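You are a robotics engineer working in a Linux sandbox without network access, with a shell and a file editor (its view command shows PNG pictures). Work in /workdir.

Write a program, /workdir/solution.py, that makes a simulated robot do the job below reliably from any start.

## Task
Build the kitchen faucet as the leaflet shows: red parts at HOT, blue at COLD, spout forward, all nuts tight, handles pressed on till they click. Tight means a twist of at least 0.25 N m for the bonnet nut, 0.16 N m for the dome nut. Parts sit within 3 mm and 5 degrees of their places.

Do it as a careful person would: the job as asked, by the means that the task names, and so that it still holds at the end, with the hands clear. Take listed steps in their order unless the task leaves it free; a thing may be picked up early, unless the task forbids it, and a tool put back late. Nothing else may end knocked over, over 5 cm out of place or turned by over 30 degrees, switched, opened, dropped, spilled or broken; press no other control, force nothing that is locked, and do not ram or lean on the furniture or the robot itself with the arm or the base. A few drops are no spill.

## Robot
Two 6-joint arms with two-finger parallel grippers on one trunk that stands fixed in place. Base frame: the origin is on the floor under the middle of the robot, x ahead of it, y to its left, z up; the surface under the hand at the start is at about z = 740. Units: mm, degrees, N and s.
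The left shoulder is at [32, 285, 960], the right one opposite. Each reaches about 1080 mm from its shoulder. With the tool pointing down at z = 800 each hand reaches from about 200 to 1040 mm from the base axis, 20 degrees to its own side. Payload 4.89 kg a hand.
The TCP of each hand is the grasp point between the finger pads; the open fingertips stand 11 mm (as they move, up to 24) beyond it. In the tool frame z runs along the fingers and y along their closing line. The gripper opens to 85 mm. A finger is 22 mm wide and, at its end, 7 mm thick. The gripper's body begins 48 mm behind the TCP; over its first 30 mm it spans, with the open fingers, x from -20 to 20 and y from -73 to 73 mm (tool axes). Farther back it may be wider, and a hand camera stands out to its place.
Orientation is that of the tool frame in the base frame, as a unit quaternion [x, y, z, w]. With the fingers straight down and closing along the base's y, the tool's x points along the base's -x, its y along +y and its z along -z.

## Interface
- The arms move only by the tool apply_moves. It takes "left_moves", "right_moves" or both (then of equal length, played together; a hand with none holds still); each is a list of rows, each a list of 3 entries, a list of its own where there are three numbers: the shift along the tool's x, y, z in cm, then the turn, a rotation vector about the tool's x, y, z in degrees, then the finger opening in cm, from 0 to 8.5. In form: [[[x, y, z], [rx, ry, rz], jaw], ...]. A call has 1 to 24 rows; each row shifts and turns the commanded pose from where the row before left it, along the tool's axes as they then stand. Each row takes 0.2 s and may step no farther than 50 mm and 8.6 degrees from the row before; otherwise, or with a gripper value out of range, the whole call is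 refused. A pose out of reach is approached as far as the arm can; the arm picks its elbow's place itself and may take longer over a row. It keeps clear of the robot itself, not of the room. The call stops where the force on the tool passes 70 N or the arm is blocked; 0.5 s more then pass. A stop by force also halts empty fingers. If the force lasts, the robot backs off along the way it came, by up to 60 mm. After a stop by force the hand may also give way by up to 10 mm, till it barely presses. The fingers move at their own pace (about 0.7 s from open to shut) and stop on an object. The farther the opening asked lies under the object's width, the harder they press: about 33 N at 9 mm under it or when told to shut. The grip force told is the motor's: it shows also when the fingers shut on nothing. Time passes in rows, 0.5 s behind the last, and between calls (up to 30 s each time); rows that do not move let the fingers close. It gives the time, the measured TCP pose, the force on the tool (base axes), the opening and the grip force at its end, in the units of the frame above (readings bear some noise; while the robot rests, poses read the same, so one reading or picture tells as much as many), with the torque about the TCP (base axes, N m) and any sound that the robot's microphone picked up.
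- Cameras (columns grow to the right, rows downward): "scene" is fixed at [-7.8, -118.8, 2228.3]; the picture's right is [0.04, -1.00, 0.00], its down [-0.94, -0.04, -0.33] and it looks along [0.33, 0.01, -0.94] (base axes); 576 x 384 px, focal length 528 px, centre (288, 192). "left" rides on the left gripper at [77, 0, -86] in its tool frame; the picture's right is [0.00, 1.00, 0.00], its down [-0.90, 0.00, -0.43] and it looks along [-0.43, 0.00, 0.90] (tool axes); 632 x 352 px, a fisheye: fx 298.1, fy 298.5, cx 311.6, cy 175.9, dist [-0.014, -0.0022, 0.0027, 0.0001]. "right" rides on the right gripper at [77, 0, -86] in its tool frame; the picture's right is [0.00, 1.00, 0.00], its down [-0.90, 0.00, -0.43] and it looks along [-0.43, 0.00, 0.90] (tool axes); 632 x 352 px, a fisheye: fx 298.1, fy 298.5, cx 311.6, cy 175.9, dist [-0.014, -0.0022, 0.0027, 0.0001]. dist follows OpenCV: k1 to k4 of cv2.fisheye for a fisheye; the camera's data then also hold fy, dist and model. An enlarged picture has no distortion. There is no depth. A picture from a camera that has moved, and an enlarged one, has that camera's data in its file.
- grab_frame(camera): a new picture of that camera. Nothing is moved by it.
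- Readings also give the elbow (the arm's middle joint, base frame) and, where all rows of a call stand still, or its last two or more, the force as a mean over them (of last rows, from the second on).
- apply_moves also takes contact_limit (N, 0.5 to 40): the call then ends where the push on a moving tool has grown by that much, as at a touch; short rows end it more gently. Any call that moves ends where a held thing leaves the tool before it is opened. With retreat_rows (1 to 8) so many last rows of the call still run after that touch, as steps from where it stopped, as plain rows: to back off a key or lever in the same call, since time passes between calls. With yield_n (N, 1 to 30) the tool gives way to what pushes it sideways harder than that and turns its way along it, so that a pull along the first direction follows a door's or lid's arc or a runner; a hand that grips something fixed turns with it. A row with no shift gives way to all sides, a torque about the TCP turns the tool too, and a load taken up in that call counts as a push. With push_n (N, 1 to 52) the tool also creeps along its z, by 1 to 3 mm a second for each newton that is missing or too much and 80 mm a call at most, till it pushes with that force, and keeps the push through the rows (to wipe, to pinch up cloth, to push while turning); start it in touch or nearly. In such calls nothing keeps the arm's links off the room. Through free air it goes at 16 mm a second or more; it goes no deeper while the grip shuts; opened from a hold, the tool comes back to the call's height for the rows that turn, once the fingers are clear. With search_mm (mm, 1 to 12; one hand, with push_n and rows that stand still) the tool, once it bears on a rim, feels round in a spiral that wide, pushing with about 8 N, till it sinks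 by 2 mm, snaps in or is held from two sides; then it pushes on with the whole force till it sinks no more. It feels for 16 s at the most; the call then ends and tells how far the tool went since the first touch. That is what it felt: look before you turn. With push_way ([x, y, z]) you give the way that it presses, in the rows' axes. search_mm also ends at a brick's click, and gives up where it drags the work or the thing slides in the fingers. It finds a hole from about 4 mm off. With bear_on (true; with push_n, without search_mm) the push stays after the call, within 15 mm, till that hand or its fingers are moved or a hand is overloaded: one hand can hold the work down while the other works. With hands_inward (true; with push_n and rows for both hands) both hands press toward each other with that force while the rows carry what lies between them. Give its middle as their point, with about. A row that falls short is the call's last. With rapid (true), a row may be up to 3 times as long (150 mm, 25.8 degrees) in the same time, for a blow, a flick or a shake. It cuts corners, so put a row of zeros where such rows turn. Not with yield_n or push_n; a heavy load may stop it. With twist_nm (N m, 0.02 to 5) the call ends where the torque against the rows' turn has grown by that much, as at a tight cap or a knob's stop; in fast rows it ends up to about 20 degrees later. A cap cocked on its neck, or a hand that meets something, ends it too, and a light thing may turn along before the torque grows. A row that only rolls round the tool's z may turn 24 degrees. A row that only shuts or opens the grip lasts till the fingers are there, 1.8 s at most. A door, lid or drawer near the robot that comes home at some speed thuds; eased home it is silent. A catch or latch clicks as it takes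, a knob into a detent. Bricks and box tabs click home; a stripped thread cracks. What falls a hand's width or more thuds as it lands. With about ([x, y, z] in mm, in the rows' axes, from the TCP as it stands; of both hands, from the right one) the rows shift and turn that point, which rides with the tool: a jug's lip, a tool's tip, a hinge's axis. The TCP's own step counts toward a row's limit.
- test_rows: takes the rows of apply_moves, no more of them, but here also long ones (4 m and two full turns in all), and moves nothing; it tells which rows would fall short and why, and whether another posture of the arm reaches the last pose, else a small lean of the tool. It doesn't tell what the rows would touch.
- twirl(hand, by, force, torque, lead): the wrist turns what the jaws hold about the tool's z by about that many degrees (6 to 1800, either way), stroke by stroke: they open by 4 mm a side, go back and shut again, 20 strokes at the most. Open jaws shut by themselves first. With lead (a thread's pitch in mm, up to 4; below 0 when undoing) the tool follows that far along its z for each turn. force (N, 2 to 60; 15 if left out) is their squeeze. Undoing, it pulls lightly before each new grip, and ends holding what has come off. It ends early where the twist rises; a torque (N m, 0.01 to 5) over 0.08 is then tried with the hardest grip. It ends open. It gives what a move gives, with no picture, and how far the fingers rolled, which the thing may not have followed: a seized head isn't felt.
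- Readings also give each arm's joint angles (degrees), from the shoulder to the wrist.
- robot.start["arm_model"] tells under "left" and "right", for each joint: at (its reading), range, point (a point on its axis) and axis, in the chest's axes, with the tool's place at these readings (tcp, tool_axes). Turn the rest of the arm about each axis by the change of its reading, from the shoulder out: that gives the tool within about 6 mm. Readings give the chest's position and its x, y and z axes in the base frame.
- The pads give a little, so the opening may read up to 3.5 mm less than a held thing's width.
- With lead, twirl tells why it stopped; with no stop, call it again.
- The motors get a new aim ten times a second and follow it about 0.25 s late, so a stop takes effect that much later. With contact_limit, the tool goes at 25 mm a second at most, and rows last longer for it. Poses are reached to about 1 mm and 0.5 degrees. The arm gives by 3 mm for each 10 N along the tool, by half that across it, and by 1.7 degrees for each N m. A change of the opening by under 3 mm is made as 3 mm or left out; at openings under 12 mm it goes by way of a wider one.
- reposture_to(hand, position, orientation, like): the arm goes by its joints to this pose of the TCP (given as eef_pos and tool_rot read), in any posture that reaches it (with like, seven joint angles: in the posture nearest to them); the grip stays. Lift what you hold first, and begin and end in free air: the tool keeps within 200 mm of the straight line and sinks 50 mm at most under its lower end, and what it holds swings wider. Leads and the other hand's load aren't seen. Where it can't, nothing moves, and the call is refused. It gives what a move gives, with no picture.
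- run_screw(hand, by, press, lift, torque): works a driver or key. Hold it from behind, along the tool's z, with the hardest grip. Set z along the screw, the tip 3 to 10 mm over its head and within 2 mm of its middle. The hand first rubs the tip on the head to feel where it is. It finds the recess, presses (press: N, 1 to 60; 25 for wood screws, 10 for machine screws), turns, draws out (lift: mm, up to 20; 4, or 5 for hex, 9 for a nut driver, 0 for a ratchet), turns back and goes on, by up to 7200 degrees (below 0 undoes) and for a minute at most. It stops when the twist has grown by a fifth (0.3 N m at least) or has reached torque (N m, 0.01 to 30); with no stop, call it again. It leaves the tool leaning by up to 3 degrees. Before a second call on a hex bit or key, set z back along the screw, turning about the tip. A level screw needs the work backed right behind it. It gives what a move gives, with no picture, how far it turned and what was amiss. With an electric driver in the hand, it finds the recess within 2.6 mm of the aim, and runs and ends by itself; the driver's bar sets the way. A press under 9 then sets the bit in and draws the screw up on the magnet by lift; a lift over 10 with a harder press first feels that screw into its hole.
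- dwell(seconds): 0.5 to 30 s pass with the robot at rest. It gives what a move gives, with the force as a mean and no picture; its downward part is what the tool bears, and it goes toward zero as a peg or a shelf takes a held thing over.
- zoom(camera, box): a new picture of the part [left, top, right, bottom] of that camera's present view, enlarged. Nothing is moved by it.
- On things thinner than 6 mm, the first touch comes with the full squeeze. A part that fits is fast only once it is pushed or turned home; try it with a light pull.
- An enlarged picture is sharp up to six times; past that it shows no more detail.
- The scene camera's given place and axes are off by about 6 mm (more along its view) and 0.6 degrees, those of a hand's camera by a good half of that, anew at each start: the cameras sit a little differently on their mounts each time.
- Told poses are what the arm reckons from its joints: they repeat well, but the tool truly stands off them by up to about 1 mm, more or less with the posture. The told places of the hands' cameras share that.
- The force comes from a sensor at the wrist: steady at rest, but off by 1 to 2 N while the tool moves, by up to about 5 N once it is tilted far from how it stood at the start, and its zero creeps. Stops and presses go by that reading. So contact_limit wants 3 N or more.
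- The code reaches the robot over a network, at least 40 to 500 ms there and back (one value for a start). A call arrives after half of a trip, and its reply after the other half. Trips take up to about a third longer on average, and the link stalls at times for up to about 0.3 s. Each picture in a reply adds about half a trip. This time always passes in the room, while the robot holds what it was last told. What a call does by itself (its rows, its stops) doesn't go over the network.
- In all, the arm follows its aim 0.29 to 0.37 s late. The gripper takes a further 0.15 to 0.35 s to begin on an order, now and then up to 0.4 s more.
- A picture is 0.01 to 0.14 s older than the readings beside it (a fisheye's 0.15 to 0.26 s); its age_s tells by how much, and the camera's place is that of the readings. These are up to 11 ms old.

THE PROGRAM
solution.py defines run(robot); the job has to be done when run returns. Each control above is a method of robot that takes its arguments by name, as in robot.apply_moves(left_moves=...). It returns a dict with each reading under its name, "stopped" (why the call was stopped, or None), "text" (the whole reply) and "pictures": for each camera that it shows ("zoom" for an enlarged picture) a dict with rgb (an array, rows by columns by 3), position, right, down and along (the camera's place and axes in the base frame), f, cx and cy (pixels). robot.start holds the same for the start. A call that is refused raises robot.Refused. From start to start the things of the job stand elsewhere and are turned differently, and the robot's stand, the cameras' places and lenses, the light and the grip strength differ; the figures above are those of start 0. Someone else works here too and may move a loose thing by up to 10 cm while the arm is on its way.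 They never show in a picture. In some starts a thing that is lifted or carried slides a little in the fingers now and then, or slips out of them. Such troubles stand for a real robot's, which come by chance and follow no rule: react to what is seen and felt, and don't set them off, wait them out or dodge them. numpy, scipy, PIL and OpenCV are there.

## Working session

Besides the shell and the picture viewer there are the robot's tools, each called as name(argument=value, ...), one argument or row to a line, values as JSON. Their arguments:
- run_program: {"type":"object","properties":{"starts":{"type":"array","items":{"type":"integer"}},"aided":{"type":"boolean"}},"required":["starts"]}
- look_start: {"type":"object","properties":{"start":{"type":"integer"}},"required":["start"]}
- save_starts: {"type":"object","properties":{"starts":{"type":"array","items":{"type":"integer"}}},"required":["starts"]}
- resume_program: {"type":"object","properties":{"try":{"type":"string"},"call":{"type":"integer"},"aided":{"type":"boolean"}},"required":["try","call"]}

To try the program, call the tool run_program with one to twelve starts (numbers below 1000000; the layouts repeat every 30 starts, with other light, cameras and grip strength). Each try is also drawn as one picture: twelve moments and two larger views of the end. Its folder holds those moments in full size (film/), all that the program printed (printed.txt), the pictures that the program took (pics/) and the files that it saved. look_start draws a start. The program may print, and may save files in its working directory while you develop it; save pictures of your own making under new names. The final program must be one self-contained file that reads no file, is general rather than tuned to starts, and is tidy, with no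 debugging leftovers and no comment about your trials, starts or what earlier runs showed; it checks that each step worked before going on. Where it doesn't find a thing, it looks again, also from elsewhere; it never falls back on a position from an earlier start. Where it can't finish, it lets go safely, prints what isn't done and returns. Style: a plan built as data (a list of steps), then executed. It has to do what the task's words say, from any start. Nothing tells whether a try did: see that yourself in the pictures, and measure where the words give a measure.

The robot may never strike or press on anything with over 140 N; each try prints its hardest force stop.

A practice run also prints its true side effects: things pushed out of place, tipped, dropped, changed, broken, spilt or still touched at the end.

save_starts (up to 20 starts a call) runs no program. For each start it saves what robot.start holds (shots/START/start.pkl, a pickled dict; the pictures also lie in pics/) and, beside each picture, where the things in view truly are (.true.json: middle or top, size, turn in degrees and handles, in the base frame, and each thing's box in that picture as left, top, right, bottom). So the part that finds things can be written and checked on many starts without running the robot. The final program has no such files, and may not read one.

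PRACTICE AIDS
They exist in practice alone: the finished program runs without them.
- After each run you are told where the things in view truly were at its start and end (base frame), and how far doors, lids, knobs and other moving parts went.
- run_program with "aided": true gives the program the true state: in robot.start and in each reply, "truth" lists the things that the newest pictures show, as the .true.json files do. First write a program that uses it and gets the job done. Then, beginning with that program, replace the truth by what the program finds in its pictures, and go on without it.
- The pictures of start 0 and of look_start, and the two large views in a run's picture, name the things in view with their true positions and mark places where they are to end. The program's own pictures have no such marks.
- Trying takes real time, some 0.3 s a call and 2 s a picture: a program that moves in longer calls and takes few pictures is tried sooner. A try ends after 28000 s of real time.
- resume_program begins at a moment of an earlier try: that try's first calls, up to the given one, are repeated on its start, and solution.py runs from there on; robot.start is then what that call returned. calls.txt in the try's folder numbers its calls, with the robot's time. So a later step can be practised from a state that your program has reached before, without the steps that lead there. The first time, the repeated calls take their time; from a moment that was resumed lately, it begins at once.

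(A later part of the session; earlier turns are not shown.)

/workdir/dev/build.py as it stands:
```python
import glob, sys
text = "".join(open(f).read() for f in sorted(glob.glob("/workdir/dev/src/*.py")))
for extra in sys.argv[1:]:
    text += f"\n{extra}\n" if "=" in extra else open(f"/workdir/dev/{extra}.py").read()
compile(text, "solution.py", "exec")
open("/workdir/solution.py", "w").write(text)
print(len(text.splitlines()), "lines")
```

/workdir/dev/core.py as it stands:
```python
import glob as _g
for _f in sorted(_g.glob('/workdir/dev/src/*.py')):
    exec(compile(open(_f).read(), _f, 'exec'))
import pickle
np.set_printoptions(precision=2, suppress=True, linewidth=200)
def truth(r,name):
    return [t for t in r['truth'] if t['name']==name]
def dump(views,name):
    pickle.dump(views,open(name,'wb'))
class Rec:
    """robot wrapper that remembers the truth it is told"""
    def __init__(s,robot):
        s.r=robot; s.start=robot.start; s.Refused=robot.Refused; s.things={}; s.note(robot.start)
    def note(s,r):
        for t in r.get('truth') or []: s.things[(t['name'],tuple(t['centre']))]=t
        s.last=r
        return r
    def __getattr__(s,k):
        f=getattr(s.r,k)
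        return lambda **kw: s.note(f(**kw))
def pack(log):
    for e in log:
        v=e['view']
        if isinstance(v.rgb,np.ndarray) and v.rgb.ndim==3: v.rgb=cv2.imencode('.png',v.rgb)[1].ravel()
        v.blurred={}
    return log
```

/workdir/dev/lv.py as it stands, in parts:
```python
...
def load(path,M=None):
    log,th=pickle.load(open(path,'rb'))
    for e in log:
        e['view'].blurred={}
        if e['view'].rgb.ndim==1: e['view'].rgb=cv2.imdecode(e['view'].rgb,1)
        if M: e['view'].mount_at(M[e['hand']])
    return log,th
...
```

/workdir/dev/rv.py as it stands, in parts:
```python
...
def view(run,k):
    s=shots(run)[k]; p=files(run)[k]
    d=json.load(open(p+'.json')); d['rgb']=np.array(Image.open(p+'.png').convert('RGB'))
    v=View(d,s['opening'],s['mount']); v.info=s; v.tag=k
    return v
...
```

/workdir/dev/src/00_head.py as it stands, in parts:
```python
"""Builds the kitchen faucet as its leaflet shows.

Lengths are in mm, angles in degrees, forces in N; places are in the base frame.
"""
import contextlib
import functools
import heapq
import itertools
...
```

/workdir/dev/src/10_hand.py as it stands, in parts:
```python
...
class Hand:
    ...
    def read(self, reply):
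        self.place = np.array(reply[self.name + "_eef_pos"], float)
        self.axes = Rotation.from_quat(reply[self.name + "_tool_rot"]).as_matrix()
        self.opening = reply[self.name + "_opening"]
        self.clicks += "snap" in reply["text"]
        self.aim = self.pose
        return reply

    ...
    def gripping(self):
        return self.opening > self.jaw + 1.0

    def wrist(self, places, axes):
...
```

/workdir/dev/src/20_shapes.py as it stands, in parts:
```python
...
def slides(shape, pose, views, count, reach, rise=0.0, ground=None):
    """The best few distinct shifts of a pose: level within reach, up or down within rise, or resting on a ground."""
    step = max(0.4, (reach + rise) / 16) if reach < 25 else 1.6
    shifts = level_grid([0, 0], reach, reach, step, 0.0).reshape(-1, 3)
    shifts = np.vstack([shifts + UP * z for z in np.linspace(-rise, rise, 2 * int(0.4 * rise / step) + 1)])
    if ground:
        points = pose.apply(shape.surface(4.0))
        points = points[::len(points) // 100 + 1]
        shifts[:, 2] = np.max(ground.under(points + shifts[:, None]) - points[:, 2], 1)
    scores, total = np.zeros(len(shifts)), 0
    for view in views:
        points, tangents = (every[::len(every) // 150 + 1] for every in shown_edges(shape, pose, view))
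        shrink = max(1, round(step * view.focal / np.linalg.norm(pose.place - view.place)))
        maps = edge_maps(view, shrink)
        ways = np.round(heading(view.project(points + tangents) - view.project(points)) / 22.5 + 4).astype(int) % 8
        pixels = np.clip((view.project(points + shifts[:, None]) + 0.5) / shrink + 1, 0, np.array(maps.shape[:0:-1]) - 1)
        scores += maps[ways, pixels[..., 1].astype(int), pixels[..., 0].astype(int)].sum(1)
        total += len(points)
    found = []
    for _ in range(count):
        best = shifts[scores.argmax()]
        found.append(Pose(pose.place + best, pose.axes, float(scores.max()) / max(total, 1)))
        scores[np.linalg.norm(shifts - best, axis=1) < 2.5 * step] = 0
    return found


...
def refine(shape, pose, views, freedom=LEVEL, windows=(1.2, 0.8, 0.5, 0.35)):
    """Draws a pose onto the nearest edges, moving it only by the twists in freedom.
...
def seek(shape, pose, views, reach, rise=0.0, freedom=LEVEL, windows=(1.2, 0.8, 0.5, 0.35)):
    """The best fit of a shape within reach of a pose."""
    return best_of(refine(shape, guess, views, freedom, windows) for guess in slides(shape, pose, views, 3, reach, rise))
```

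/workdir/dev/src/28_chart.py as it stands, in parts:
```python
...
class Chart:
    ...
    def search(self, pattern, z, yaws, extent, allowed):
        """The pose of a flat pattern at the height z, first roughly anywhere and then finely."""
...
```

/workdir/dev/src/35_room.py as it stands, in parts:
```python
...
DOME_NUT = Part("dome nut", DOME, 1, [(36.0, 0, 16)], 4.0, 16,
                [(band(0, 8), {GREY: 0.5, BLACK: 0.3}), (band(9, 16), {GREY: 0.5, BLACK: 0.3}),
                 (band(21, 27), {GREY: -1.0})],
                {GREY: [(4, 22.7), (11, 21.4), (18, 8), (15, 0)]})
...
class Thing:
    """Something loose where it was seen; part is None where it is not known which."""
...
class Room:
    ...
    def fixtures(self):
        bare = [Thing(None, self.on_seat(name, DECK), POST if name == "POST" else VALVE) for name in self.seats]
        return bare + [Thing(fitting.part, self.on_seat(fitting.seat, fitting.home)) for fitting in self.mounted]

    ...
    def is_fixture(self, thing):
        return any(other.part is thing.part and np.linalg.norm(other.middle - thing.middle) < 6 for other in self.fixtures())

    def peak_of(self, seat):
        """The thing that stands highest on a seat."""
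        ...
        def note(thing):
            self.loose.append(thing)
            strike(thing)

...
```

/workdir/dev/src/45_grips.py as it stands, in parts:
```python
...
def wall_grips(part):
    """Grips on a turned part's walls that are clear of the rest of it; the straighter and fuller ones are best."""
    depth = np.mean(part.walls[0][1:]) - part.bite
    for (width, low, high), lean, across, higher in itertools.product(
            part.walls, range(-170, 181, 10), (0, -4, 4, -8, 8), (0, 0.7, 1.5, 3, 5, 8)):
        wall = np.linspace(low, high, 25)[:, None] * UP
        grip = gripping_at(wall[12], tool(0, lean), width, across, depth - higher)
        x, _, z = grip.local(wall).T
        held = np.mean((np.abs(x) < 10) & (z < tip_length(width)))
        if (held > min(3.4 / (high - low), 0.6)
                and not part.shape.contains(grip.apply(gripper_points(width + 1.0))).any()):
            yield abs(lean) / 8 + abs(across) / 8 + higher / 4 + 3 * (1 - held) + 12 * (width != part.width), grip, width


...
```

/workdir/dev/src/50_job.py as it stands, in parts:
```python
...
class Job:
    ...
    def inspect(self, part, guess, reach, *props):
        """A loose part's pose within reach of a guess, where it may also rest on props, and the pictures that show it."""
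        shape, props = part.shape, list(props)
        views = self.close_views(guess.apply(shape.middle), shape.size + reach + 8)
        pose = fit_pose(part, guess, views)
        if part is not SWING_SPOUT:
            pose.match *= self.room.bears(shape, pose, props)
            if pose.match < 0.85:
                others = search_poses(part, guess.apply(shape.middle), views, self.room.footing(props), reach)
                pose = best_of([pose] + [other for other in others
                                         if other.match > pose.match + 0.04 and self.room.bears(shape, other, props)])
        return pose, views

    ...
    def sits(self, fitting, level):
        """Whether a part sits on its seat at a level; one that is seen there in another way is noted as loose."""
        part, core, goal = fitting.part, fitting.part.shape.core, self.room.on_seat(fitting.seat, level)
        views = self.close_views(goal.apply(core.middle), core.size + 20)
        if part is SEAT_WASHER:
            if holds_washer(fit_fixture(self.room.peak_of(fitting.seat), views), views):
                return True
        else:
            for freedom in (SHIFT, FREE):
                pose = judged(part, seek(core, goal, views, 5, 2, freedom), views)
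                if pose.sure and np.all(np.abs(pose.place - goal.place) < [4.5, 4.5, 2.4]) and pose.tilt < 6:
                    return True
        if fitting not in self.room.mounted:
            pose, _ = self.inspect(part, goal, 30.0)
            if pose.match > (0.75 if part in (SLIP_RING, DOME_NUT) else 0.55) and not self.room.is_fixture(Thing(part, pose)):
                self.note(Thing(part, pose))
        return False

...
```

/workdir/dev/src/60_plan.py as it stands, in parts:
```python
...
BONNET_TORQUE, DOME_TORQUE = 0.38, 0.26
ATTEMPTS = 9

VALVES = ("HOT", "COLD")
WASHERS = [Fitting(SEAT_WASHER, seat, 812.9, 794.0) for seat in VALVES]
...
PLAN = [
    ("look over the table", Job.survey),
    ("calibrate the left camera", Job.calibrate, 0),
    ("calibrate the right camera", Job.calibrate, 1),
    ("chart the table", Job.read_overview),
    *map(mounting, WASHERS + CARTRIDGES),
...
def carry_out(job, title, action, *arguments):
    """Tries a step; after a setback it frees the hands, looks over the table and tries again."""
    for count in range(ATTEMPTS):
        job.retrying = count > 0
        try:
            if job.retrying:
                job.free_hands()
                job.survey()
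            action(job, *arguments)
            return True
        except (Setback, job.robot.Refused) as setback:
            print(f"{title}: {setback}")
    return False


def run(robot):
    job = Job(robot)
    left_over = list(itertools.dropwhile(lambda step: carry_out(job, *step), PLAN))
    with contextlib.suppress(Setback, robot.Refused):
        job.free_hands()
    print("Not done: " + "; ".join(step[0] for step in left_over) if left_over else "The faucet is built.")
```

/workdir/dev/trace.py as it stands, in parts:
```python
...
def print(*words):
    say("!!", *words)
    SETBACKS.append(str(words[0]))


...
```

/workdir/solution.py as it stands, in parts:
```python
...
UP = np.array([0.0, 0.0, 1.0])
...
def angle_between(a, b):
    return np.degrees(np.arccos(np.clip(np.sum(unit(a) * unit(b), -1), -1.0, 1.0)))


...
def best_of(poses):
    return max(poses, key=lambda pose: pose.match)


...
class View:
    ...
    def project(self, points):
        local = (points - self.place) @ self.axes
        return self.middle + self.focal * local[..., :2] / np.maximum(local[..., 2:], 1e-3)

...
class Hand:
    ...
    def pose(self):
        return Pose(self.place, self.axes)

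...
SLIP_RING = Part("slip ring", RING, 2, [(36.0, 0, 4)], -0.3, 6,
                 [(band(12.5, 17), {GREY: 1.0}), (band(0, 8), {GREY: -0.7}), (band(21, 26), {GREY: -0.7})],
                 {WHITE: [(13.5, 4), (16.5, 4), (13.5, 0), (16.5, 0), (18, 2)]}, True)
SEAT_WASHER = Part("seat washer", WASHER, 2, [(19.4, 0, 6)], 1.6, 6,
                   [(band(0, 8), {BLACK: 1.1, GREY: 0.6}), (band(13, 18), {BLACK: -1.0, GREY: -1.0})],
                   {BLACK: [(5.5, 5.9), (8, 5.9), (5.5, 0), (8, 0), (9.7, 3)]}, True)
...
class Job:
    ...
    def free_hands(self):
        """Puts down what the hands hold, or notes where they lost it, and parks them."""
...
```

View /tmp/a.png

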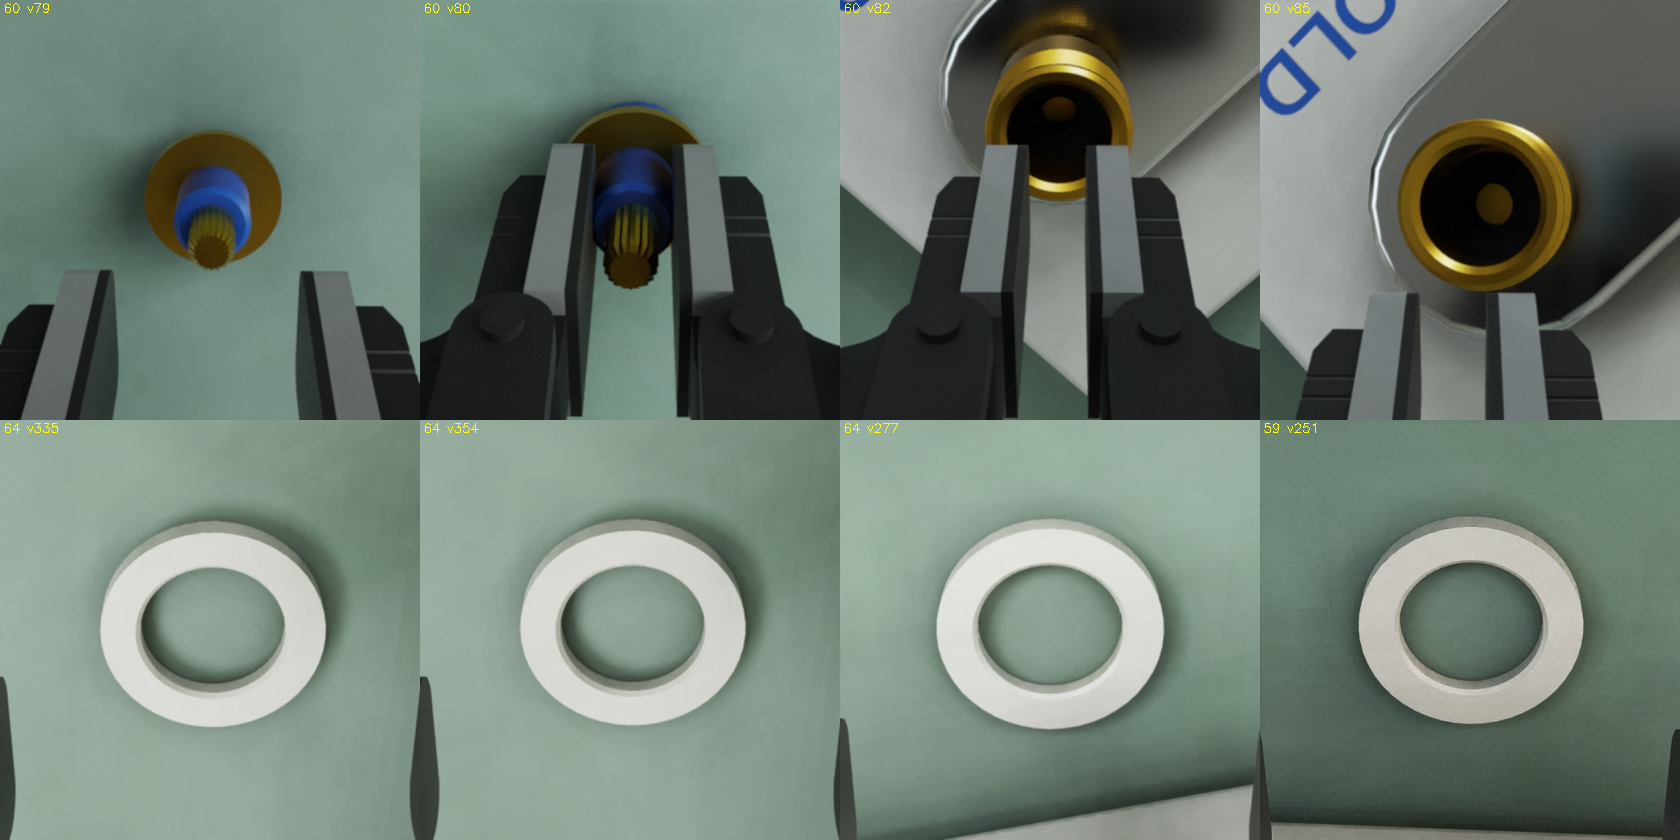

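```bash
cd /workdir; python3 - <<'EOF'
import re,glob,numpy as np,collections
Z=collections.defaultdict(list)
for f in glob.glob('/workdir/runs/0[23][0-9]_*/moves.txt'):
    if int(f.split('/')[-2][:3])<24: continue
    for l in open(f):
        m=re.search(r'jaw ([\d.]+) ([-\d.]+) F \[([^\]]*)\] ([-\d.]+)',l)
        if m and float(m[2])>float(m[1])+1: Z[float(m[1])].append((float(m[2])-float(m[1]),float(m[4])))
np.set_printoptions(precision=1,suppress=True,linewidth=200)
for j in sorted(Z):
    z=np.array(Z[j])
    if len(z)>15: print(j,len(z),'excess',np.percentile(z[:,0],[0,1,50]),'force',np.percentile(z[:,1],[0,1,3,50]),'weak',[tuple(r.round(1).tolist()) for r in z[z[:,1]<3][:6]])
EOF
```

```text
0.0 721 excess [17.5 17.6 18. ] force [ 0.   0.  14.2 33.1] weak [(30.0, 0.1), (30.0, 0.0), (30.0, 0.1), (30.1, 0.1), (30.0, 0.1), (29.9, 0.0)]
8.5 900 excess [1.1 1.3 5.4] force [ 0.   0.   0.1 18.8] weak [(17.2, 0.0), (1.3, 0.1), (1.3, 0.0), (1.3, 0.1), (1.3, 0.0), (1.3, 0.1)]
15.4 839 excess [1.1 1.8 2.6] force [0.  0.  5.6 8.2] weak [(15.9, 0.0), (16.2, 0.0), (16.5, 0.1), (15.9, 0.1), (16.1, 0.2), (15.8, 0.0)]
16.0 71 excess [1.5 1.5 1.7] force [15.9 16.2 16.4 17.7] weak []
30.5 1023 excess [4.1 4.2 5. ] force [ 0.   0.1 15.5 18.8] weak [(17.7, 0.1), (17.5, 0.1), (17.5, 0.2), (17.9, 0.0), (17.5, 0.1), (17.6, 0.0)]
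33.5 760 excess [3.9 3.9 5. ] force [ 0.   0.1 15.7 19.3] weak [(17.6, 0.0), (17.6, 0.1), (17.6, 0.1), (17.8, 0.0), (17.8, 0.0), (18.2, 0.0)]
39.5 861 excess [4.  4.  4.9] force [ 0.   0.1 15.6 18.7] weak [(17.7, 0.2), (17.8, 0.1), (17.2, 0.1), (17.3, 0.0), (17.2, 0.1), (17.8, 0.2)]
43.9 911 excess [4.7 4.7 5.4] force [ 0.   0.1 15.7 19.1] weak [(17.7, 0.0), (17.7, 0.1), (18.1, 0.1), (17.7, 0.2), (17.7, 0.0), (17.5, 0.0)]
48.0 147 excess [3.8 3.9 5.2] force [0. 0. 0. 0.] weak [(5.6, 0.1), (6.1, 0.0), (5.1, 0.0), (4.0, 0.2), (4.0, 0.1), (5.2, 0.0)]
51.0 212 excess [5.3 5.4 6.6] force [0. 0. 0. 0.] weak [(6.9, 0.0), (6.9, 0.0), (6.3, 0.1), (6.3, 0.1), (7.0, 0.0), (7.4, 0.0)]
```

```bash
cd /workdir; cat > /tmp/e.py <<'EOF'
import sys; sys.path.insert(0,'dev'); from edit import sub
sub('10_hand.py',
('''        self.opening = reply[self.name + "_opening"]
''','''        self.opening, self.squeeze = reply[self.name + "_opening"], reply[self.name + "_grasp_force"]
'''),
('''        return self.opening > self.jaw + 1.0
''','''        return self.opening > self.jaw + 1.0 and self.squeeze > 2.0
'''))
sub('45_grips.py',
('''            yield abs(lean) / 8 + abs(across) / 8 + higher / 4 + 3 * (1 - held) + 12 * (width != part.width), grip, width
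''','''            shallow = higher * (2.0 if high - low < 5 else 0.25) + 3 * (1 - held)
            yield abs(lean) / 8 + abs(across) / 8 + shallow + 12 * (width != part.width), grip, width
'''))
EOF
python3 /tmp/e.py; python3 - <<'EOF'
import re,glob,numpy as np
# ring grasps off the bare table: height before closing, and outcome
for f in sorted(glob.glob('/workdir/runs/0[123][0-9]_*/moves.txt')):
    L=open(f).read().split('\n')
    for i,l in enumerate(L):
        m=re.search(r'(left|right) 1 aim \[([^\]]*)\] off \[([^\]]*)\] jaw 30.5 ([\d.]+) F \[([^\]]*)\] ([\d.]+)',l)
        if m and i and 'contact_limit' in L[i-1]:
            a=np.array(m[2].split(),float); o=np.array(m[3].split(),float)
            p=re.search(r'aim \[([^\]]*)\] off \[([^\]]*)\]',L[i-1]); z=float(p[1].split()[2])+float(p[2].split()[2])
            if z<765.9 : print(f.split('/')[-2],f'{z:.1f} -> {a[2]+o[2]:.1f} open {m[4]} Fz {eval(m[5])[2]} grip {m[6]}')
EOF
```

```text
022_start45 762.2 -> 762.7 open 35.5 Fz 15.7 grip 21.1
024_start62 761.9 -> 763.3 open 36.0 Fz 17.5 grip 15.0
025_start67 762.6 -> 763.2 open 35.2 Fz 0.9 grip 20.7
026_start75 762.8 -> 763.5 open 35.5 Fz 1.0 grip 19.2
027_start108 762.5 -> 762.6 open 36.0 Fz 1.9 grip 22.3
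027_start129 765.2 -> 765.4 open 34.7 Fz 2.2 grip 21.2
027_start90 765.3 -> 765.3 open 35.9 Fz 0.6 grip 21.2
028_start122 763.6 -> 763.7 open 35.5 Fz 0.2 grip 18.9
028_start124 765.8 -> 765.9 open 35.6 Fz 0.5 grip 17.2
030_start152 763.9 -> 764.0 open 35.6 Fz -0.9 grip 19.2
031_start159 764.7 -> 767.6 open 28.8 Fz -0.2 grip 0.0
031_start159 763.6 -> 763.5 open 36.0 Fz -0.2 grip 16.6
031_start160 764.8 -> 765.1 open 34.8 Fz -0.3 grip 18.0
031_start164 765.1 -> 767.5 open 30.4 Fz 5.2 grip 0.1
031_start164 764.1 -> 764.1 open 34.7 Fz 0.9 grip 19.3
031_start164 765.0 -> 765.0 open 35.6 Fz 1.0 grip 19.3
```

```bash
cd /workdir; cat > /tmp/e.py <<'EOF'
import sys; sys.path.insert(0,'dev'); from edit import sub
sub('45_grips.py',
('''            shallow = higher * (2.0 if high - low < 5 else 0.25) + 3 * (1 - held)
''','''            shallow = higher / 4 + 3 * (1 - held) + 3 * (held * (high - low) < 3.2)
'''))
EOF
python3 /tmp/e.py; python3 - <<'EOF'
import sys; sys.path.insert(0,'/workdir/dev')
from core import *
for part in (SLIP_RING,SEAT_WASHER):
    G=sorted(wall_grips(part),key=lambda g:g[0])[:9]
    print(part.name,[(round(c,1),g.place.round(1).tolist(),round(float(angle_between(g.axis,-UP)))) for c,g,w in G])
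EOF
python3 dev/build.py; python3 -m pyflakes solution.py 2>&1 | head; awk 'length>120' solution.py | wc -l; awk 'length>120 {print FILENAME":"FNR": "length}' dev/src/*.py; cat dev/src/28_chart.py dev/src/30_calib.py
```

```text
slip ring [(np.float64(0.0), [0.0, 0.0, 22.9], 0), (np.float64(0.5), [-4.0, 0.0, 22.9], 0), (np.float64(0.5), [4.0, 0.0, 22.9], 0), (np.float64(0.5), [0.0, 0.0, 23.6], 0), (np.float64(1.0), [-8.0, 0.0, 22.9], 0), (np.float64(1.0), [8.0, 0.0, 22.9], 0), (np.float64(1.0), [-4.0, 0.0, 23.6], 0), (np.float64(1.0), [4.0, 0.0, 23.6], 0), (np.float64(1.2), [3.6, 0.0, 22.6], 10)]
seat washer [(np.float64(0.8), [0.0, 0.0, 26.0], 0), (np.float64(1.3), [-4.0, 0.0, 26.0], 0), (np.float64(1.3), [4.0, 0.0, 26.0], 0), (np.float64(1.4), [0.0, 0.0, 26.7], 0), (np.float64(1.8), [-8.0, 0.0, 26.0], 0), (np.float64(1.8), [8.0, 0.0, 26.0], 0), (np.float64(1.9), [-4.0, 0.0, 26.7], 0), (np.float64(1.9), [4.0, 0.0, 26.7], 0), (np.float64(2.1), [4.0, 0.0, 25.7], 10)]
1906 lines
python3.13: No module named pyflakes
5
dev/src/20_shapes.py:169: 121
dev/src/20_shapes.py:219: 121
dev/src/35_room.py:179: 125
dev/src/50_job.py:83: 122
dev/src/50_job.py:149: 126


# ---------------------------------------------------------------- the chart of the table

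GREEN, GREY, WOOD, BRASS, RED, BLUE, BLACK, SEEN, WHITE = range(9)


def chroma(rgb):
    """Redness, blueness and lightness on a logarithmic scale."""
    red, green, blue = np.moveaxis(np.log(rgb + np.float32(6)), -1, 0)
    return np.stack([red - green, blue - green, green], -1)


def tints(rgb):
    """For each paint, which pixels of a close view may show it."""
    red, blue, light = np.moveaxis(chroma(rgb), -1, 0)
    grey = (red < 0.4) & (np.abs(blue) < 0.35)
    return {BRASS: (blue < -0.3) & (red < 0.7), RED: red > 0.35, BLUE: blue > 0.22, GREY: grey,
            BLACK: grey & (light < 4.3), WHITE: grey & (light > 4.6) & (red > -0.17)}


def colour_classes(view):
    """How far each pixel belongs to each colour, in 255ths, judged against the green table round it."""
    seen = unhidden(view)
    values = chroma(cv2.GaussianBlur(view.rgb, (0, 0), 0.6))
    table = np.median(values[(values[..., 0] < -0.07) & (values[..., 2] > 3.8) & (seen > 0)], axis=0)
    values = values - table
    red, blue, light = np.moveaxis(values, -1, 0)
    for _ in range(2):
        bare = (seen * (red + blue < 0.08) * (np.abs(red - blue) < 0.25) * (light > -1.0)).astype(np.float32)
        nearby = cv2.stackBlur(np.dstack([bare[..., None] * values, bare]), (121, 121))
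        red, blue, light = np.moveaxis(values - nearby[..., :3] / (nearby[..., 3:] + 0.02), -1, 0)
    plain = ramp(red - blue, 0.5, 0.36) * ramp(blue, 0.35, 0.25)
    classes = [
        ramp(red + blue, 0.11, 0.06) * plain,
        ramp(red + blue, 0.06, 0.11) * plain * ramp(light, -1.0, -0.7),
        ramp(red - blue, 0.36, 0.5) * ramp(red, 0.9, 0.7) * ramp(blue, -0.7, -0.5),
        ramp(blue, -0.5, -0.8) * ramp(red, 1.1, 0.8),
        ramp(red, 0.65, 0.9),
        ramp(blue, 0.25, 0.45),
        ramp(red + blue, 0.02, 0.1) * plain * ramp(light, -0.55, -0.9),
        np.ones_like(light)]
    return np.stack([(255 * share).astype(np.uint8) * seen for share in classes], -1)


def unhidden(view):
    """A mask of the pixels that the gripper leaves free."""
    mask = np.ones(view.rgb.shape[:2], np.uint8)
    for low, high in finger_boxes(view.opening):
        corners = np.array(list(itertools.product(*zip(np.maximum(low - 3, [-99, -99, -70]), high + 3))))
        pixels = view.project(view.tool_place + corners @ view.tool_axes.T)
        cv2.fillConvexPoly(mask, cv2.convexHull(np.clip(pixels, -9000, 9000).astype(np.int32)), 0)
    return mask


def band(inner, outer):
    return lambda x, y: (np.hypot(x, y) >= inner) & (np.hypot(x, y) <= outer)


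def patch(middle_x, middle_y, half_x, half_y):
    return lambda x, y: (np.abs(x - middle_x) <= half_x) & (np.abs(y - middle_y) <= half_y)


def frame(half_x, half_y, width):
    outer, inner = patch(0, 0, half_x + width, half_y + width), patch(0, 0, half_x, half_y)
    return lambda x, y: outer(x, y) & ~inner(x, y)


class Chart:
    """The colours of several views, laid onto level planes and fused."""

    def __init__(self, views):
        self.views = views
        self.classes = [colour_classes(view) for view in views]

    def colours(self, points):
        """Colour classes at points (rows, columns, 3); views from straight above count most."""
        total = np.zeros(points.shape[:2] + (SEEN + 1,), np.float32)
        for view, classes in zip(self.views, self.classes):
            pixels = view.project(points).astype(np.float32)
            weight = np.exp(-np.linalg.norm((points - view.place)[..., :2], axis=-1) / 45).astype(np.float32)
            for first in (0, 4):
                total[..., first:first + 4] += weight[..., None] * cv2.remap(
                    classes[..., first:first + 4], pixels[..., 0], pixels[..., 1], cv2.INTER_LINEAR)
        return total / np.maximum(total[..., SEEN:], 2e-3)

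    def search(self, pattern, z, yaws, extent, allowed):
        """The pose of a flat pattern at the height z, first roughly anywhere and then finely."""
        middle, half, step, spin = at([600, 0], z), (500, 720), 6.0, 6.0
        for _ in range(2):
            grid = level_grid(middle, *half, step, z)
            colours = self.colours(grid)
            barred, best = ~allowed(grid), None
            for yaw in np.arange(yaws[0], yaws[1] + 0.1, spin):
                scores = correlate(colours, pattern, step, extent, yaw) - barred
                if best is None or scores.max() > best.match:
                    best = Pose(grid.reshape(-1, 3)[scores.argmax()], turn(UP * yaw), float(scores.max()))
            yaw = heading(best.axes[:, 0])
            middle, half, step, spin, yaws = best.place, (extent + 14,) * 2, 2.0, 1.0, (yaw - 5, yaw + 5)
        return best


def correlate(colours, pattern, step, extent, yaw=0.0):
    """Scores a pattern, a list of (region, {colour: weight}), at every point of a grid."""
    half = step * np.ceil(extent / step)
    x, y, _ = np.moveaxis(level_grid([0, 0], half, half, step, 0.0, -yaw), -1, 0)
    kernels = {}
    for region, weights in pattern:
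        inside = region(x, y).astype(np.float32)
        for colour, weight in weights.items():
            kernels[colour] = kernels.get(colour, 0) + inside * (weight / max(float(inside.sum()), 1.0))
    return sum(cv2.filter2D(colours[..., colour], -1, kernel, borderType=cv2.BORDER_CONSTANT)
               for colour, kernel in kernels.items())


# ---------------------------------------------------------------- camera calibration

BLOCK_TOP = TABLE + 36.0
WORDS = {"HOT": np.float32([1.0, -1.3, 0.3]), "COLD": np.float32([-1.0, 0.0, 1.0])}


def letters(view, word, place, yaw):
    """Pixels of the middles of a word's letters in reading order, or None."""
    step = 0.2
    grid = level_grid(place, 22, 52, step, BLOCK_TOP, yaw)
    patch = sample(view.rgb, view.project(grid)).astype(np.float32)
    patch /= np.percentile(patch, 70, axis=(0, 1))
    ink = cv2.GaussianBlur(patch @ WORDS[word], (0, 0), 1.0)
    ink -= np.median(ink)
    inked = (ink > 0.5 * cv2.dilate(ink, np.ones((17, 17)))) & (ink > 0.35 * np.percentile(ink, 97.5))
    count, labels, stats, middles = cv2.connectedComponentsWithStats(inked.astype(np.uint8))
    found = [k for k in range(1, count) if 25 < stats[k, cv2.CC_STAT_AREA] * step ** 2 < 200
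             and 10 < stats[k, cv2.CC_STAT_HEIGHT] * step < 25]
    if len(found) != len(word):
        return None
    found.sort(key=lambda k: -middles[k, 0])
    return view.project(np.array([grid[labels == k].mean(0) for k in found]))


def solve_mount(sightings):
    """The camera's mount that makes the sightings (view, word, pixels) of the letters agree."""
    def errors(mount):
        for view, _, _ in sightings:
            view.mount_at(mount)
        places = [(word, view.on_level(pixels, BLOCK_TOP)[:, :2]) for view, word, pixels in sightings]
        return [(place - np.mean([p for w, p in places if w == word], 0)).ravel() for word, place in places]

    def misfit(mount):
        return np.concatenate(errors(mount) + [mount * [0.02, 0.02, 0.01, 0.2, 0.2, 0.2]])

    while len(sightings) >= 6:
        mount = least_squares(misfit, least_squares(misfit, np.zeros(6)).x, loss="soft_l1", f_scale=0.2).x
        spreads = [np.sqrt(np.mean(error ** 2)) for error in errors(mount)]
        if max(spreads) < 0.5:
            return mount
        sightings = [sighting for sighting, spread in zip(sightings, spreads) if spread < max(spreads)]
    raise Setback("the letters on the body are not seen well enough")
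```

```bash
cd /workdir; grep -l Traceback runs/*/log.txt | head; cat > /tmp/e.py <<'EOF'
import sys; sys.path.insert(0,'dev'); from edit import sub
sub('20_shapes.py',
('''        pixels = np.clip((view.project(points + shifts[:, None]) + 0.5) / shrink + 1, 0, np.array(maps.shape[:0:-1]) - 1)
        scores += maps[ways, pixels[..., 1].astype(int), pixels[..., 0].astype(int)].sum(1)
''','''        pixels = (view.project(points + shifts[:, None]) + 0.5) / shrink + 1
        pixels = np.clip(pixels, 0, np.array(maps.shape[:0:-1]) - 1).astype(int)
        scores += maps[ways, pixels[..., 1], pixels[..., 0]].sum(1)
'''),
('''    return best_of(refine(shape, guess, views, freedom, windows) for guess in slides(shape, pose, views, 3, reach, rise))
''','''    guesses = slides(shape, pose, views, 3, reach, rise)
    return best_of(refine(shape, guess, views, freedom, windows) for guess in guesses)
'''))
sub('35_room.py',
('''        return any(other.part is thing.part and np.linalg.norm(other.middle - thing.middle) < 6 for other in self.fixtures())
''','''        return any(other.part is thing.part and np.linalg.norm(other.middle - thing.middle) < 6
                   for other in self.fixtures())
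'''))
sub('50_job.py',
('''"""A loose part's pose within reach of a guess, where it may also rest on props, and the pictures that show it."""''',
 '''"""A loose part's pose within reach of a guess, maybe resting on props, and the pictures that show it."""'''),
('''            pose, _ = self.inspect(part, goal, 30.0)
            if pose.match > (0.75 if part in (SLIP_RING, DOME_NUT) else 0.55) and not self.room.is_fixture(Thing(part, pose)):
                self.note(Thing(part, pose))
''','''            thing = Thing(part, self.inspect(part, goal, 30.0)[0])
            if thing.pose.match > (0.75 if part in (SLIP_RING, DOME_NUT) else 0.55) and not self.room.is_fixture(thing):
                self.note(thing)
'''))
EOF
python3 /tmp/e.py; python3 dev/build.py; awk 'length>120' solution.py | wc -l; python3 - <<'EOF'
import ast,re,collections
src=open('/workdir/solution.py').read(); t=ast.parse(src)
names=[]
for n in ast.walk(t):
    if isinstance(n,(ast.FunctionDef,ast.ClassDef)): names.append(n.name)
    if isinstance(n,ast.Name) and isinstance(n.ctx,ast.Store): names.append(n.id)
    if isinstance(n,ast.Attribute) and isinstance(n.ctx,ast.Store): names.append(n.attr)
    if isinstance(n,ast.alias): names.append(n.asname or n.name)
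    if isinstance(n,ast.arg): names.append(n.arg)
print([n for n in set(names) if len(re.findall(r'\b'+re.escape(n)+r'\b',src))<2])
for f in ast.walk(t):
    if isinstance(f,ast.FunctionDef):
        st={n.id for n in ast.walk(f) if isinstance(n,ast.Name) and isinstance(n.ctx,ast.Store)}|{a.arg for a in f.args.args}
        ld={n.id for n in ast.walk(f) if isinstance(n,ast.Name) and isinstance(n.ctx,ast.Load)}
        if st-ld-{'_','self'}: print(f.name,st-ld-{'_','self'})
EOF
```

```text
1909 lines
0
['run', '__post_init__']
```

```bash
cd /workdir; cat > /tmp/e.py <<'EOF'
import sys; sys.path.insert(0,'dev'); from edit import sub
sub('60_plan.py',
('''ATTEMPTS = 9
''','''ATTEMPTS = 9
TROUBLES = (Setback, ValueError, cv2.error)  # the last two come from a fit that finds nothing in its pictures
'''),
('''        except (Setback, job.robot.Refused) as setback:
            print(f"{title}: {setback}")
''','''        except (*TROUBLES, job.robot.Refused) as trouble:
            print(f"{title}: {trouble}")
'''),
('''    with contextlib.suppress(Setback, robot.Refused):
        job.free_hands()
''','''    with contextlib.suppress(*TROUBLES, robot.Refused):
        job.free_hands()
'''))
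sub('00_head.py',
('''"""Builds the kitchen faucet as its leaflet shows.

''','''"""Builds the kitchen faucet as its leaflet shows.

The hand cameras chart the table by colour. Each part is then measured closely by fitting its shape to
the edges in two pictures, gripped, lowered onto its seat by feel, and looked at again. PLAN, at the end
of the file, lists the steps; one that meets a setback is tried again after a new look over the table.

'''))
EOF
python3 /tmp/e.py; python3 dev/build.py; rm -rf /tmp/src_bak10; cp -r dev/src /tmp/src_bak10; awk 'length>120' solution.py | wc -l; grep -n -i -E "open\(|pickle|truth|trial|debug|todo|start [0-9]|print\(" solution.py; grep -n "#" solution.py | cut -c1-130; md5sum solution.py
```

```text
1914 lines
0
1905:            print(f"{title}: {trouble}")
1914:    print("Not done: " + "; ".join(step[0] for step in left_over) if left_over else "The faucet is built.")
30:# ---------------------------------------------------------------- geometry
154:# ---------------------------------------------------------------- pictures
206:# ---------------------------------------------------------------- hands
363:# ---------------------------------------------------------------- shapes and their fit to pictures
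584:# ---------------------------------------------------------------- the parts
610:# ---------------------------------------------------------------- the chart of the table
723:# ---------------------------------------------------------------- camera calibration
767:# ---------------------------------------------------------------- what stands where
1095:# ---------------------------------------------------------------- moving about
1257:# ---------------------------------------------------------------- ways to grip and to lie
1428:# ---------------------------------------------------------------- the job
1447:    # ---- looking
1598:    # ---- handling
1732:    # ---- the steps
1849:# ---------------------------------------------------------------- the plan
1853:TROUBLES = (Setback, ValueError, cv2.error)  # the last two come from a fit that finds nothing in its pictures
0a515149912986c22470c51c3f2b0c8d  solution.py
```

run_program(
  starts=[20,21,22,23,24],
)

```text
start 20: the program ran to its end; ended at 1077 s after 613 calls; force stops 0; side effects: none; picture: runs/032_start20/film.png
truly, at the start (base frame, mm): faucet body middle [483.0, -42.0, 789.0], turned 115.0 degrees; seat washer middle [312.0, 113.0, 743.0], turned -126.0 degrees; hot cartridge middle [266.0, -374.0, 763.0], turned -123.0 degrees; valve cover middle [317.0, 221.0, 758.0], turned 123.0 degrees; seat washer middle [305.0, -2.0, 746.0], turned -25.0 degrees; cold cartridge middle [283.0, 376.0, 763.0], turned 163.0 degrees; valve cover middle [485.0, -284.0, 758.0], turned -80.0 degrees; slip ring middle [266.0, -55.0, 757.0], turned -88.0 degrees; swing spout middle [476.0, -481.0, 766.0], turned -169.0 degrees; slip ring middle [269.0, -125.0, 757.0], turned -88.0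 degrees; bonnet nut middle [470.0, 185.0, 747.0], turned -46.0 degrees; hot handle middle [301.0, -295.0, 753.0], turned -80.0 degrees; bonnet nut middle [406.0, -265.0, 747.0], turned -74.0 degrees; cold handle middle [247.0, 133.0, 753.0], turned 48.0 degrees; dome nut middle [494.0, 305.0, 751.0], turned -145.0 degrees; leaflet middle [736.0, -85.0, 873.0], turned -90.0 degrees
truly, at the end (base frame, mm): faucet body middle [483.0, -42.0, 789.0], turned 115.0 degrees; seat washer middle [312.0, 113.0, 743.0], turned -126.0 degrees; hot cartridge middle [266.0, -374.0, 763.0], turned -123.0 degrees; valve cover middle [317.0, 221.0, 758.0], turned 123.0 degrees; seat washer middle [305.0, -2.0, 746.0], turned -25.0 degrees; cold cartridge middle [283.0, 376.0, 763.0], turned 163.0 degrees; valve cover middle [485.0, -284.0, 758.0], turned -80.0 degrees; slip ring middle [266.0, -55.0, 757.0], turned -88.0 degrees; swing spout middle [476.0, -481.0, 766.0], turned -169.0 degrees; slip ring middle [269.0, -125.0, 757.0], turned -88.0 degrees; bonnet nut middle [470.0, 185.0, 747.0], turned -46.0 degrees; hot handle middle [301.0, -295.0, 753.0], turned -80.0 degrees; bonnet nut middle [406.0, -265.0, 747.0], turned -74.0 degrees; cold handle middle [247.0, 133.0, 753.0], turned 48.0 degrees; dome nut middle [494.0, 305.0, 751.0], turned -145.0 degrees; spout rest middle [433.0, -445.0, 763.0], turned -86.0 degrees
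calibrate the left camera: the letters on the body are not seen well enough
calibrate the left camera: the letters on the body are not seen well enough
calibrate the left camera: the letters on the body are not seen well enough
calibrate the left camera: the letters on the body are not seen well enough
calibrate the left camera: the letters on the body are not seen well enough
calibrate the left camera: the letters on the body are not seen well enough
calibrate the left camera: the letters on the body are not seen well enough
calibrate the left camera: the letters on the body are not seen well enough
calibrate the left camera: the letters on the body are not seen well enough
Not done: calibrate the left camera; calibrate the right camera; chart the table; mount the seat washer at HOT; mount the seat washer at COLD; mount the hot cartridge at HOT; mount the cold cartridge at COLD; mount the bonnet nut at HOT; tighten the bonnet nut at HOT; mount the bonnet nut at COLD; tighten the bonnet nut at COLD; mount the valve cover at HOT; mount the valve cover at COLD; mount the hot handle at HOT; press the hot handle at HOT; mount the cold handle at COLD; press the cold handle at COLD; mount the slip ring at POST; clear the way for the spout; mount the swing spout at POST; mount the slip ring at POST; mount the dome nut at POST; tighten the dome nut at POST; aim the spout forward; try that the dome nut has stayed tight; see that the spout has stayed forward

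start 21: the program ran to its end; ended at 1320 s after 703 calls; force stops 0; side effects: none; picture: runs/032_start21/film.png
truly, at the start (base frame, mm): faucet body middle [504.0, -32.0, 789.0], turned -89.0 degrees; seat washer middle [318.0, -217.0, 743.0], turned 89.0 degrees; hot cartridge middle [400.0, -387.0, 763.0], turned 135.0 degrees; valve cover middle [461.0, 386.0, 758.0], turned 38.0 degrees; seat washer middle [381.0, -54.0, 749.0], turned 169.0 degrees; cold cartridge middle [547.0, 183.0, 763.0], turned -109.0 degrees; valve cover middle [577.0, -260.0, 758.0], turned -136.0 degrees; slip ring middle [356.0, 18.0, 757.0], turned -93.0 degrees; swing spout middle [676.0, -474.0, 755.0], turned 10.0 degrees; slip ring middle [353.0, -52.0, 757.0], turned -93.0 degrees; bonnet nut middle [451.0, 208.0, 747.0], turned 3.0 degrees; hot handle middle [309.0, -414.0, 753.0], turned -75.0 degrees; bonnet nut middle [473.0, -307.0, 747.0], turned 38.0 degrees; cold handle middle [350.0, 177.0, 753.0], turned 60.0 degrees; dome nut middle [681.0, 314.0, 751.0], turned 120.0 degrees; leaflet middle [795.0, 6.0, 873.0], turned -96.0 degrees
truly, at the end (base frame, mm): faucet body middle [504.0, -33.0, 789.0], turned -89.0 degrees; seat washer middle [505.0, -133.0, 797.0], turned 94.0 degrees; hot cartridge middle [503.0, 68.0, 823.0], turned -165.0 degrees; valve cover middle [504.0, 68.0, 808.0], turned 39.0 degrees; seat washer middle [503.0, 67.0, 797.0], turned 173.0 degrees; cold cartridge middle [505.0, -133.0, 823.0], turned -138.0 degrees; valve cover middle [505.0, -132.0, 808.0], turned -90.0 degrees; slip ring middle [504.0, -33.0, 827.0], turned -89.0 degrees; swing spout middle [425.0, -33.0, 830.0], turned -90.0 degrees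; slip ring middle [505.0, -33.0, 792.0], turned -81.0 degrees; bonnet nut middle [503.0, 67.0, 812.0], turned -21.0 degrees; hot handle middle [503.0, 68.0, 845.0], turned -14.0 degrees; bonnet nut middle [505.0, -133.0, 812.0], turned 49.0 degrees; cold handle middle [505.0, -133.0, 845.0], turned 45.0 degrees; dome nut middle [504.0, -33.0, 840.0], turned 95.0 degrees; spout rest middle [631.0, -379.0, 763.0], turned -81.0 degrees
The faucet is built.

start 22: the program ran to its end; ended at 1426 s after 758 calls; force stops 0; side effects: none; picture: runs/032_start22/film.png
truly, at the start (base frame, mm): faucet body middle [570.0, 9.0, 789.0], turned -96.0 degrees; seat washer middle [289.0, -152.0, 750.0], turned -19.0 degrees; hot cartridge middle [425.0, -233.0, 763.0], turned 86.0 degrees; valve cover middle [579.0, 242.0, 758.0], turned -13.0 degrees; seat washer middle [389.0, -111.0, 743.0], turned 97.0 degrees; cold cartridge middle [426.0, 146.0, 763.0], turned -87.0 degrees; valve cover middle [479.0, -350.0, 758.0], turned 27.0 degrees; slip ring middle [309.0, 20.0, 757.0], turned -99.0 degrees; swing spout middle [587.0, -478.0, 772.0], turned -119.0 degrees; slip ring middle [298.0, -49.0, 757.0], turned -99.0 degrees; bonnet nut middle [400.0, 233.0, 747.0], turned -72.0 degrees; hot handle middle [323.0, -371.0, 753.0], turned 158.0 degrees; bonnet nut middle [598.0, -245.0, 747.0], turned -28.0 degrees; cold handle middle [312.0, 169.0, 753.0], turned -179.0 degrees; dome nut middle [653.0, 244.0, 751.0], turned -159.0 degrees; spout rest middle [510.0, -445.0, 763.0], turned -93.0 degrees
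truly, at the end (base frame, mm): faucet body middle [570.0, 10.0, 789.0], turned -96.0 degrees; seat washer middle [561.0, -89.0, 797.0], turned -63.0 degrees; hot cartridge middle [580.0, 109.0, 823.0], turned 110.0 degrees; valve cover middle [580.0, 109.0, 808.0], turned -44.0 degrees; seat washer middle [579.0, 109.0, 797.0], turned 114.0 degrees; cold cartridge middle [561.0, -89.0, 823.0], turned -107.0 degrees; valve cover middle [561.0, -89.0, 808.0], turned 80.0 degrees; slip ring middle [571.0, 9.0, 792.0], turned -126.0 degrees; swing spout middle [492.0, 19.0, 830.0], turned -97.0 degrees; slip ring middle [571.0, 9.0, 827.0], turned -128.0 degrees; bonnet nut middle [580.0, 109.0, 812.0], turned -92.0 degrees; hot handle middle [580.0, 109.0, 845.0], turned -148.0 degrees; bonnet nut middle [561.0, -90.0, 812.0], turned -31.0 degrees; cold handle middle [561.0, -89.0, 845.0], turned 175.0 degrees; dome nut middle [570.0, 10.0, 840.0], turned 180.0 degrees; spout rest middle [510.0, -445.0, 763.0], turned -93.0 degrees
mount the slip ring at POST: the slip ring slipped out of the left hand
The faucet is built.

start 23: the program ran to its end; ended at 1230 s after 685 calls; force stops 0; side effects: none; picture: runs/032_start23/film.png
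truly, at the start (base frame, mm): faucet body middle [537.0, -84.0, 789.0], turned -85.0 degrees; seat washer middle [342.0, 60.0, 743.0], turned -46.0 degrees; hot cartridge middle [436.0, -507.0, 763.0], turned -39.0 degrees; valve cover middle [572.0, 300.0, 758.0], turned -158.0 degrees; seat washer middle [567.0, -364.0, 743.0], turned 118.0 degrees; cold cartridge middle [422.0, 331.0, 763.0], turned -22.0 degrees; valve cover middle [651.0, -348.0, 758.0], turned -101.0 degrees; slip ring middle [349.0, -124.0, 757.0], turned -86.0 degrees; swing spout middle [616.0, -554.0, 772.0], turned 107.0 degrees; slip ring middle [354.0, -194.0, 757.0], turned -86.0 degrees; bonnet nut middle [404.0, 68.0, 747.0], turned -103.0 degrees; hot handle middle [386.0, -388.0, 753.0], turned 159.0 degrees; bonnet nut middle [514.0, -323.0, 747.0], turned -14.0 degrees; cold handle middle [401.0, 168.0, 753.0], turned -137.0 degrees; dome nut middle [534.0, 188.0, 751.0], turned 70.0 degrees; spout rest middle [692.0, -499.0, 763.0], turned -125.0 degrees
truly, at the end (base frame, mm): faucet body middle [537.0, -84.0, 789.0], turned -85.0 degrees; seat washer middle [528.0, 15.0, 797.0], turned -56.0 degrees; hot cartridge middle [529.0, 15.0, 823.0], turned 22.0 degrees; valve cover middle [529.0, 15.0, 808.0], turned 176.0 degrees; seat washer middle [546.0, -184.0, 797.0], turned 136.0 degrees; cold cartridge middle [546.0, -184.0, 823.0], turned -78.0 degrees; valve cover middle [546.0, -184.0, 808.0], turned -51.0 degrees; slip ring middle [538.0, -85.0, 792.0], turned -93.0 degrees; swing spout middle [458.0, -90.0, 830.0], turned -86.0 degrees; slip ring middle [537.0, -85.0, 827.0], turned -85.0 degrees; bonnet nut middle [528.0, 15.0, 812.0], turned -109.0 degrees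; hot handle middle [529.0, 15.0, 845.0], turned -151.0 degrees; bonnet nut middle [546.0, -184.0, 812.0], turned -5.0 degrees; cold handle middle [546.0, -184.0, 845.0], turned -162.0 degrees; dome nut middle [537.0, -84.0, 840.0], turned 55.0 degrees; spout rest middle [692.0, -499.0, 763.0], turned -125.0 degrees
The faucet is built.

start 24: the program ran to its end; ended at 2112 s after 1104 calls; force stops 0; side effects: none; picture: runs/032_start24/film.png
truly, at the start (base frame, mm): faucet body middle [536.0, 110.0, 789.0], turned -87.0 degrees; seat washer middle [389.0, 269.0, 743.0], turned -29.0 degrees; hot cartridge middle [556.0, -121.0, 763.0], turned 114.0 degrees; valve cover middle [544.0, 354.0, 758.0], turned 9.0 degrees; seat washer middle [328.0, -95.0, 758.0], turned -43.0 degrees; cold cartridge middle [456.0, 523.0, 763.0], turned 65.0 degrees; valve cover middle [438.0, -139.0, 758.0], turned -168.0 degrees; slip ring middle [323.0, 140.0, 757.0], turned -86.0 degrees; swing spout middle [535.0, -300.0, 762.0], turned -18.0 degrees; slip ring middle [328.0, 70.0, 757.0], turned -86.0 degrees; bonnet nut middle [470.0, 338.0, 747.0], turned 165.0 degrees; hot handle middle [291.0, -267.0, 753.0], turned -110.0 degrees; bonnet nut middle [344.0, -90.0, 747.0], turned -133.0 degrees; cold handle middle [304.0, 315.0, 753.0], turned -16.0 degrees; dome nut middle [438.0, 462.0, 751.0], turned 28.0 degrees; spout rest middle [528.0, -285.0, 763.0], turned -101.0 degrees
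truly, at the end (base frame, mm): faucet body middle [536.0, 110.0, 789.0], turned -87.0 degrees; seat washer middle [531.0, 210.0, 797.0], turned -44.0 degrees; hot cartridge middle [531.0, 209.0, 823.0], turned 147.0 degrees; valve cover middle [532.0, 209.0, 808.0], turned 12.0 degrees; seat washer middle [541.0, 10.0, 797.0], turned -42.0 degrees; cold cartridge middle [542.0, 10.0, 823.0], turned 9.0 degrees; valve cover middle [542.0, 10.0, 808.0], turned 90.0 degrees; slip ring middle [536.0, 110.0, 827.0], turned -88.0 degrees; swing spout middle [457.0, 107.0, 830.0], turned -88.0 degrees; slip ring middle [537.0, 110.0, 792.0], turned -70.0 degrees; bonnet nut middle [531.0, 210.0, 812.0], turned 128.0 degrees; hot handle middle [531.0, 209.0, 845.0], turned -61.0 degrees; bonnet nut middle [541.0, 10.0, 812.0], turned -142.0 degrees; cold handle middle [542.0, 10.0, 845.0], turned -43.0 degrees; dome nut middle [536.0, 110.0, 840.0], turned -13.0 degrees; spout rest middle [528.0, -285.0, 763.0], turned -101.0 degrees
mount the seat washer at COLD: the seat washer is no longer where it was seen
mount the swing spout at POST: the swing spout is not gripped straight
The faucet is built.
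```

```bash
cd /workdir; md5sum solution.py; ls runs/032_start20 runs/032_start20/film; ls runs/032_start20/pics | wc -l; python3 - <<'EOF'
import glob,json,re
for s in range(20):
    for f in glob.glob(f'/workdir/shots/{s}/pics/*scene.true.json'):
        d=json.load(open(f)); d=d if isinstance(d,list) else d.get('things',d)
        print(s,[(t['centre'],t.get('yaw',t.get('turn'))) for t in d if t['name']=='faucet body'])
EOF
```

```text
0a515149912986c22470c51c3f2b0c8d  solution.py
runs/032_start20:
calls.txt
film
film.png
pics
printed.txt
solution.py

runs/032_start20/film:
00_0s.png
01_40s.png
02_90s.png
03_130s.png
04_189s.png
05_271s.png
06_342s.png
07_479s.png
08_665s.png
09_826s.png
10_968s.png
11_1077s.png
384
0 [([550.0, -6.0, 789.0], -92.0)]
1 [([515.0, 100.0, 789.0], -90.0)]
2 [([544.0, 71.0, 789.0], -90.0)]
3 [([515.0, -50.0, 789.0], -90.0)]
4 [([598.0, -31.0, 789.0], -88.0)]
5 [([460.0, -13.0, 789.0], -88.0)]
6 [([735.0, 8.0, 789.0], -103.0)]
7 [([499.0, 101.0, 789.0], -87.0)]
8 [([706.0, 14.0, 789.0], -86.0)]
9 [([474.0, 16.0, 789.0], -92.0)]
10 [([545.0, 16.0, 789.0], -92.0)]
11 [([527.0, -46.0, 789.0], -91.0)]
12 [([506.0, -44.0, 789.0], -99.0)]
13 [([493.0, -21.0, 789.0], -90.0)]
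14 [([503.0, 16.0, 789.0], -77.0)]
15 [([515.0, 100.0, 789.0], -90.0)]
16 [([487.0, 33.0, 789.0], -95.0)]
17 [([609.0, 54.0, 789.0], -78.0)]
18 [([526.0, 146.0, 789.0], -85.0)]
19 [([541.0, 16.0, 789.0], -96.0)]
```

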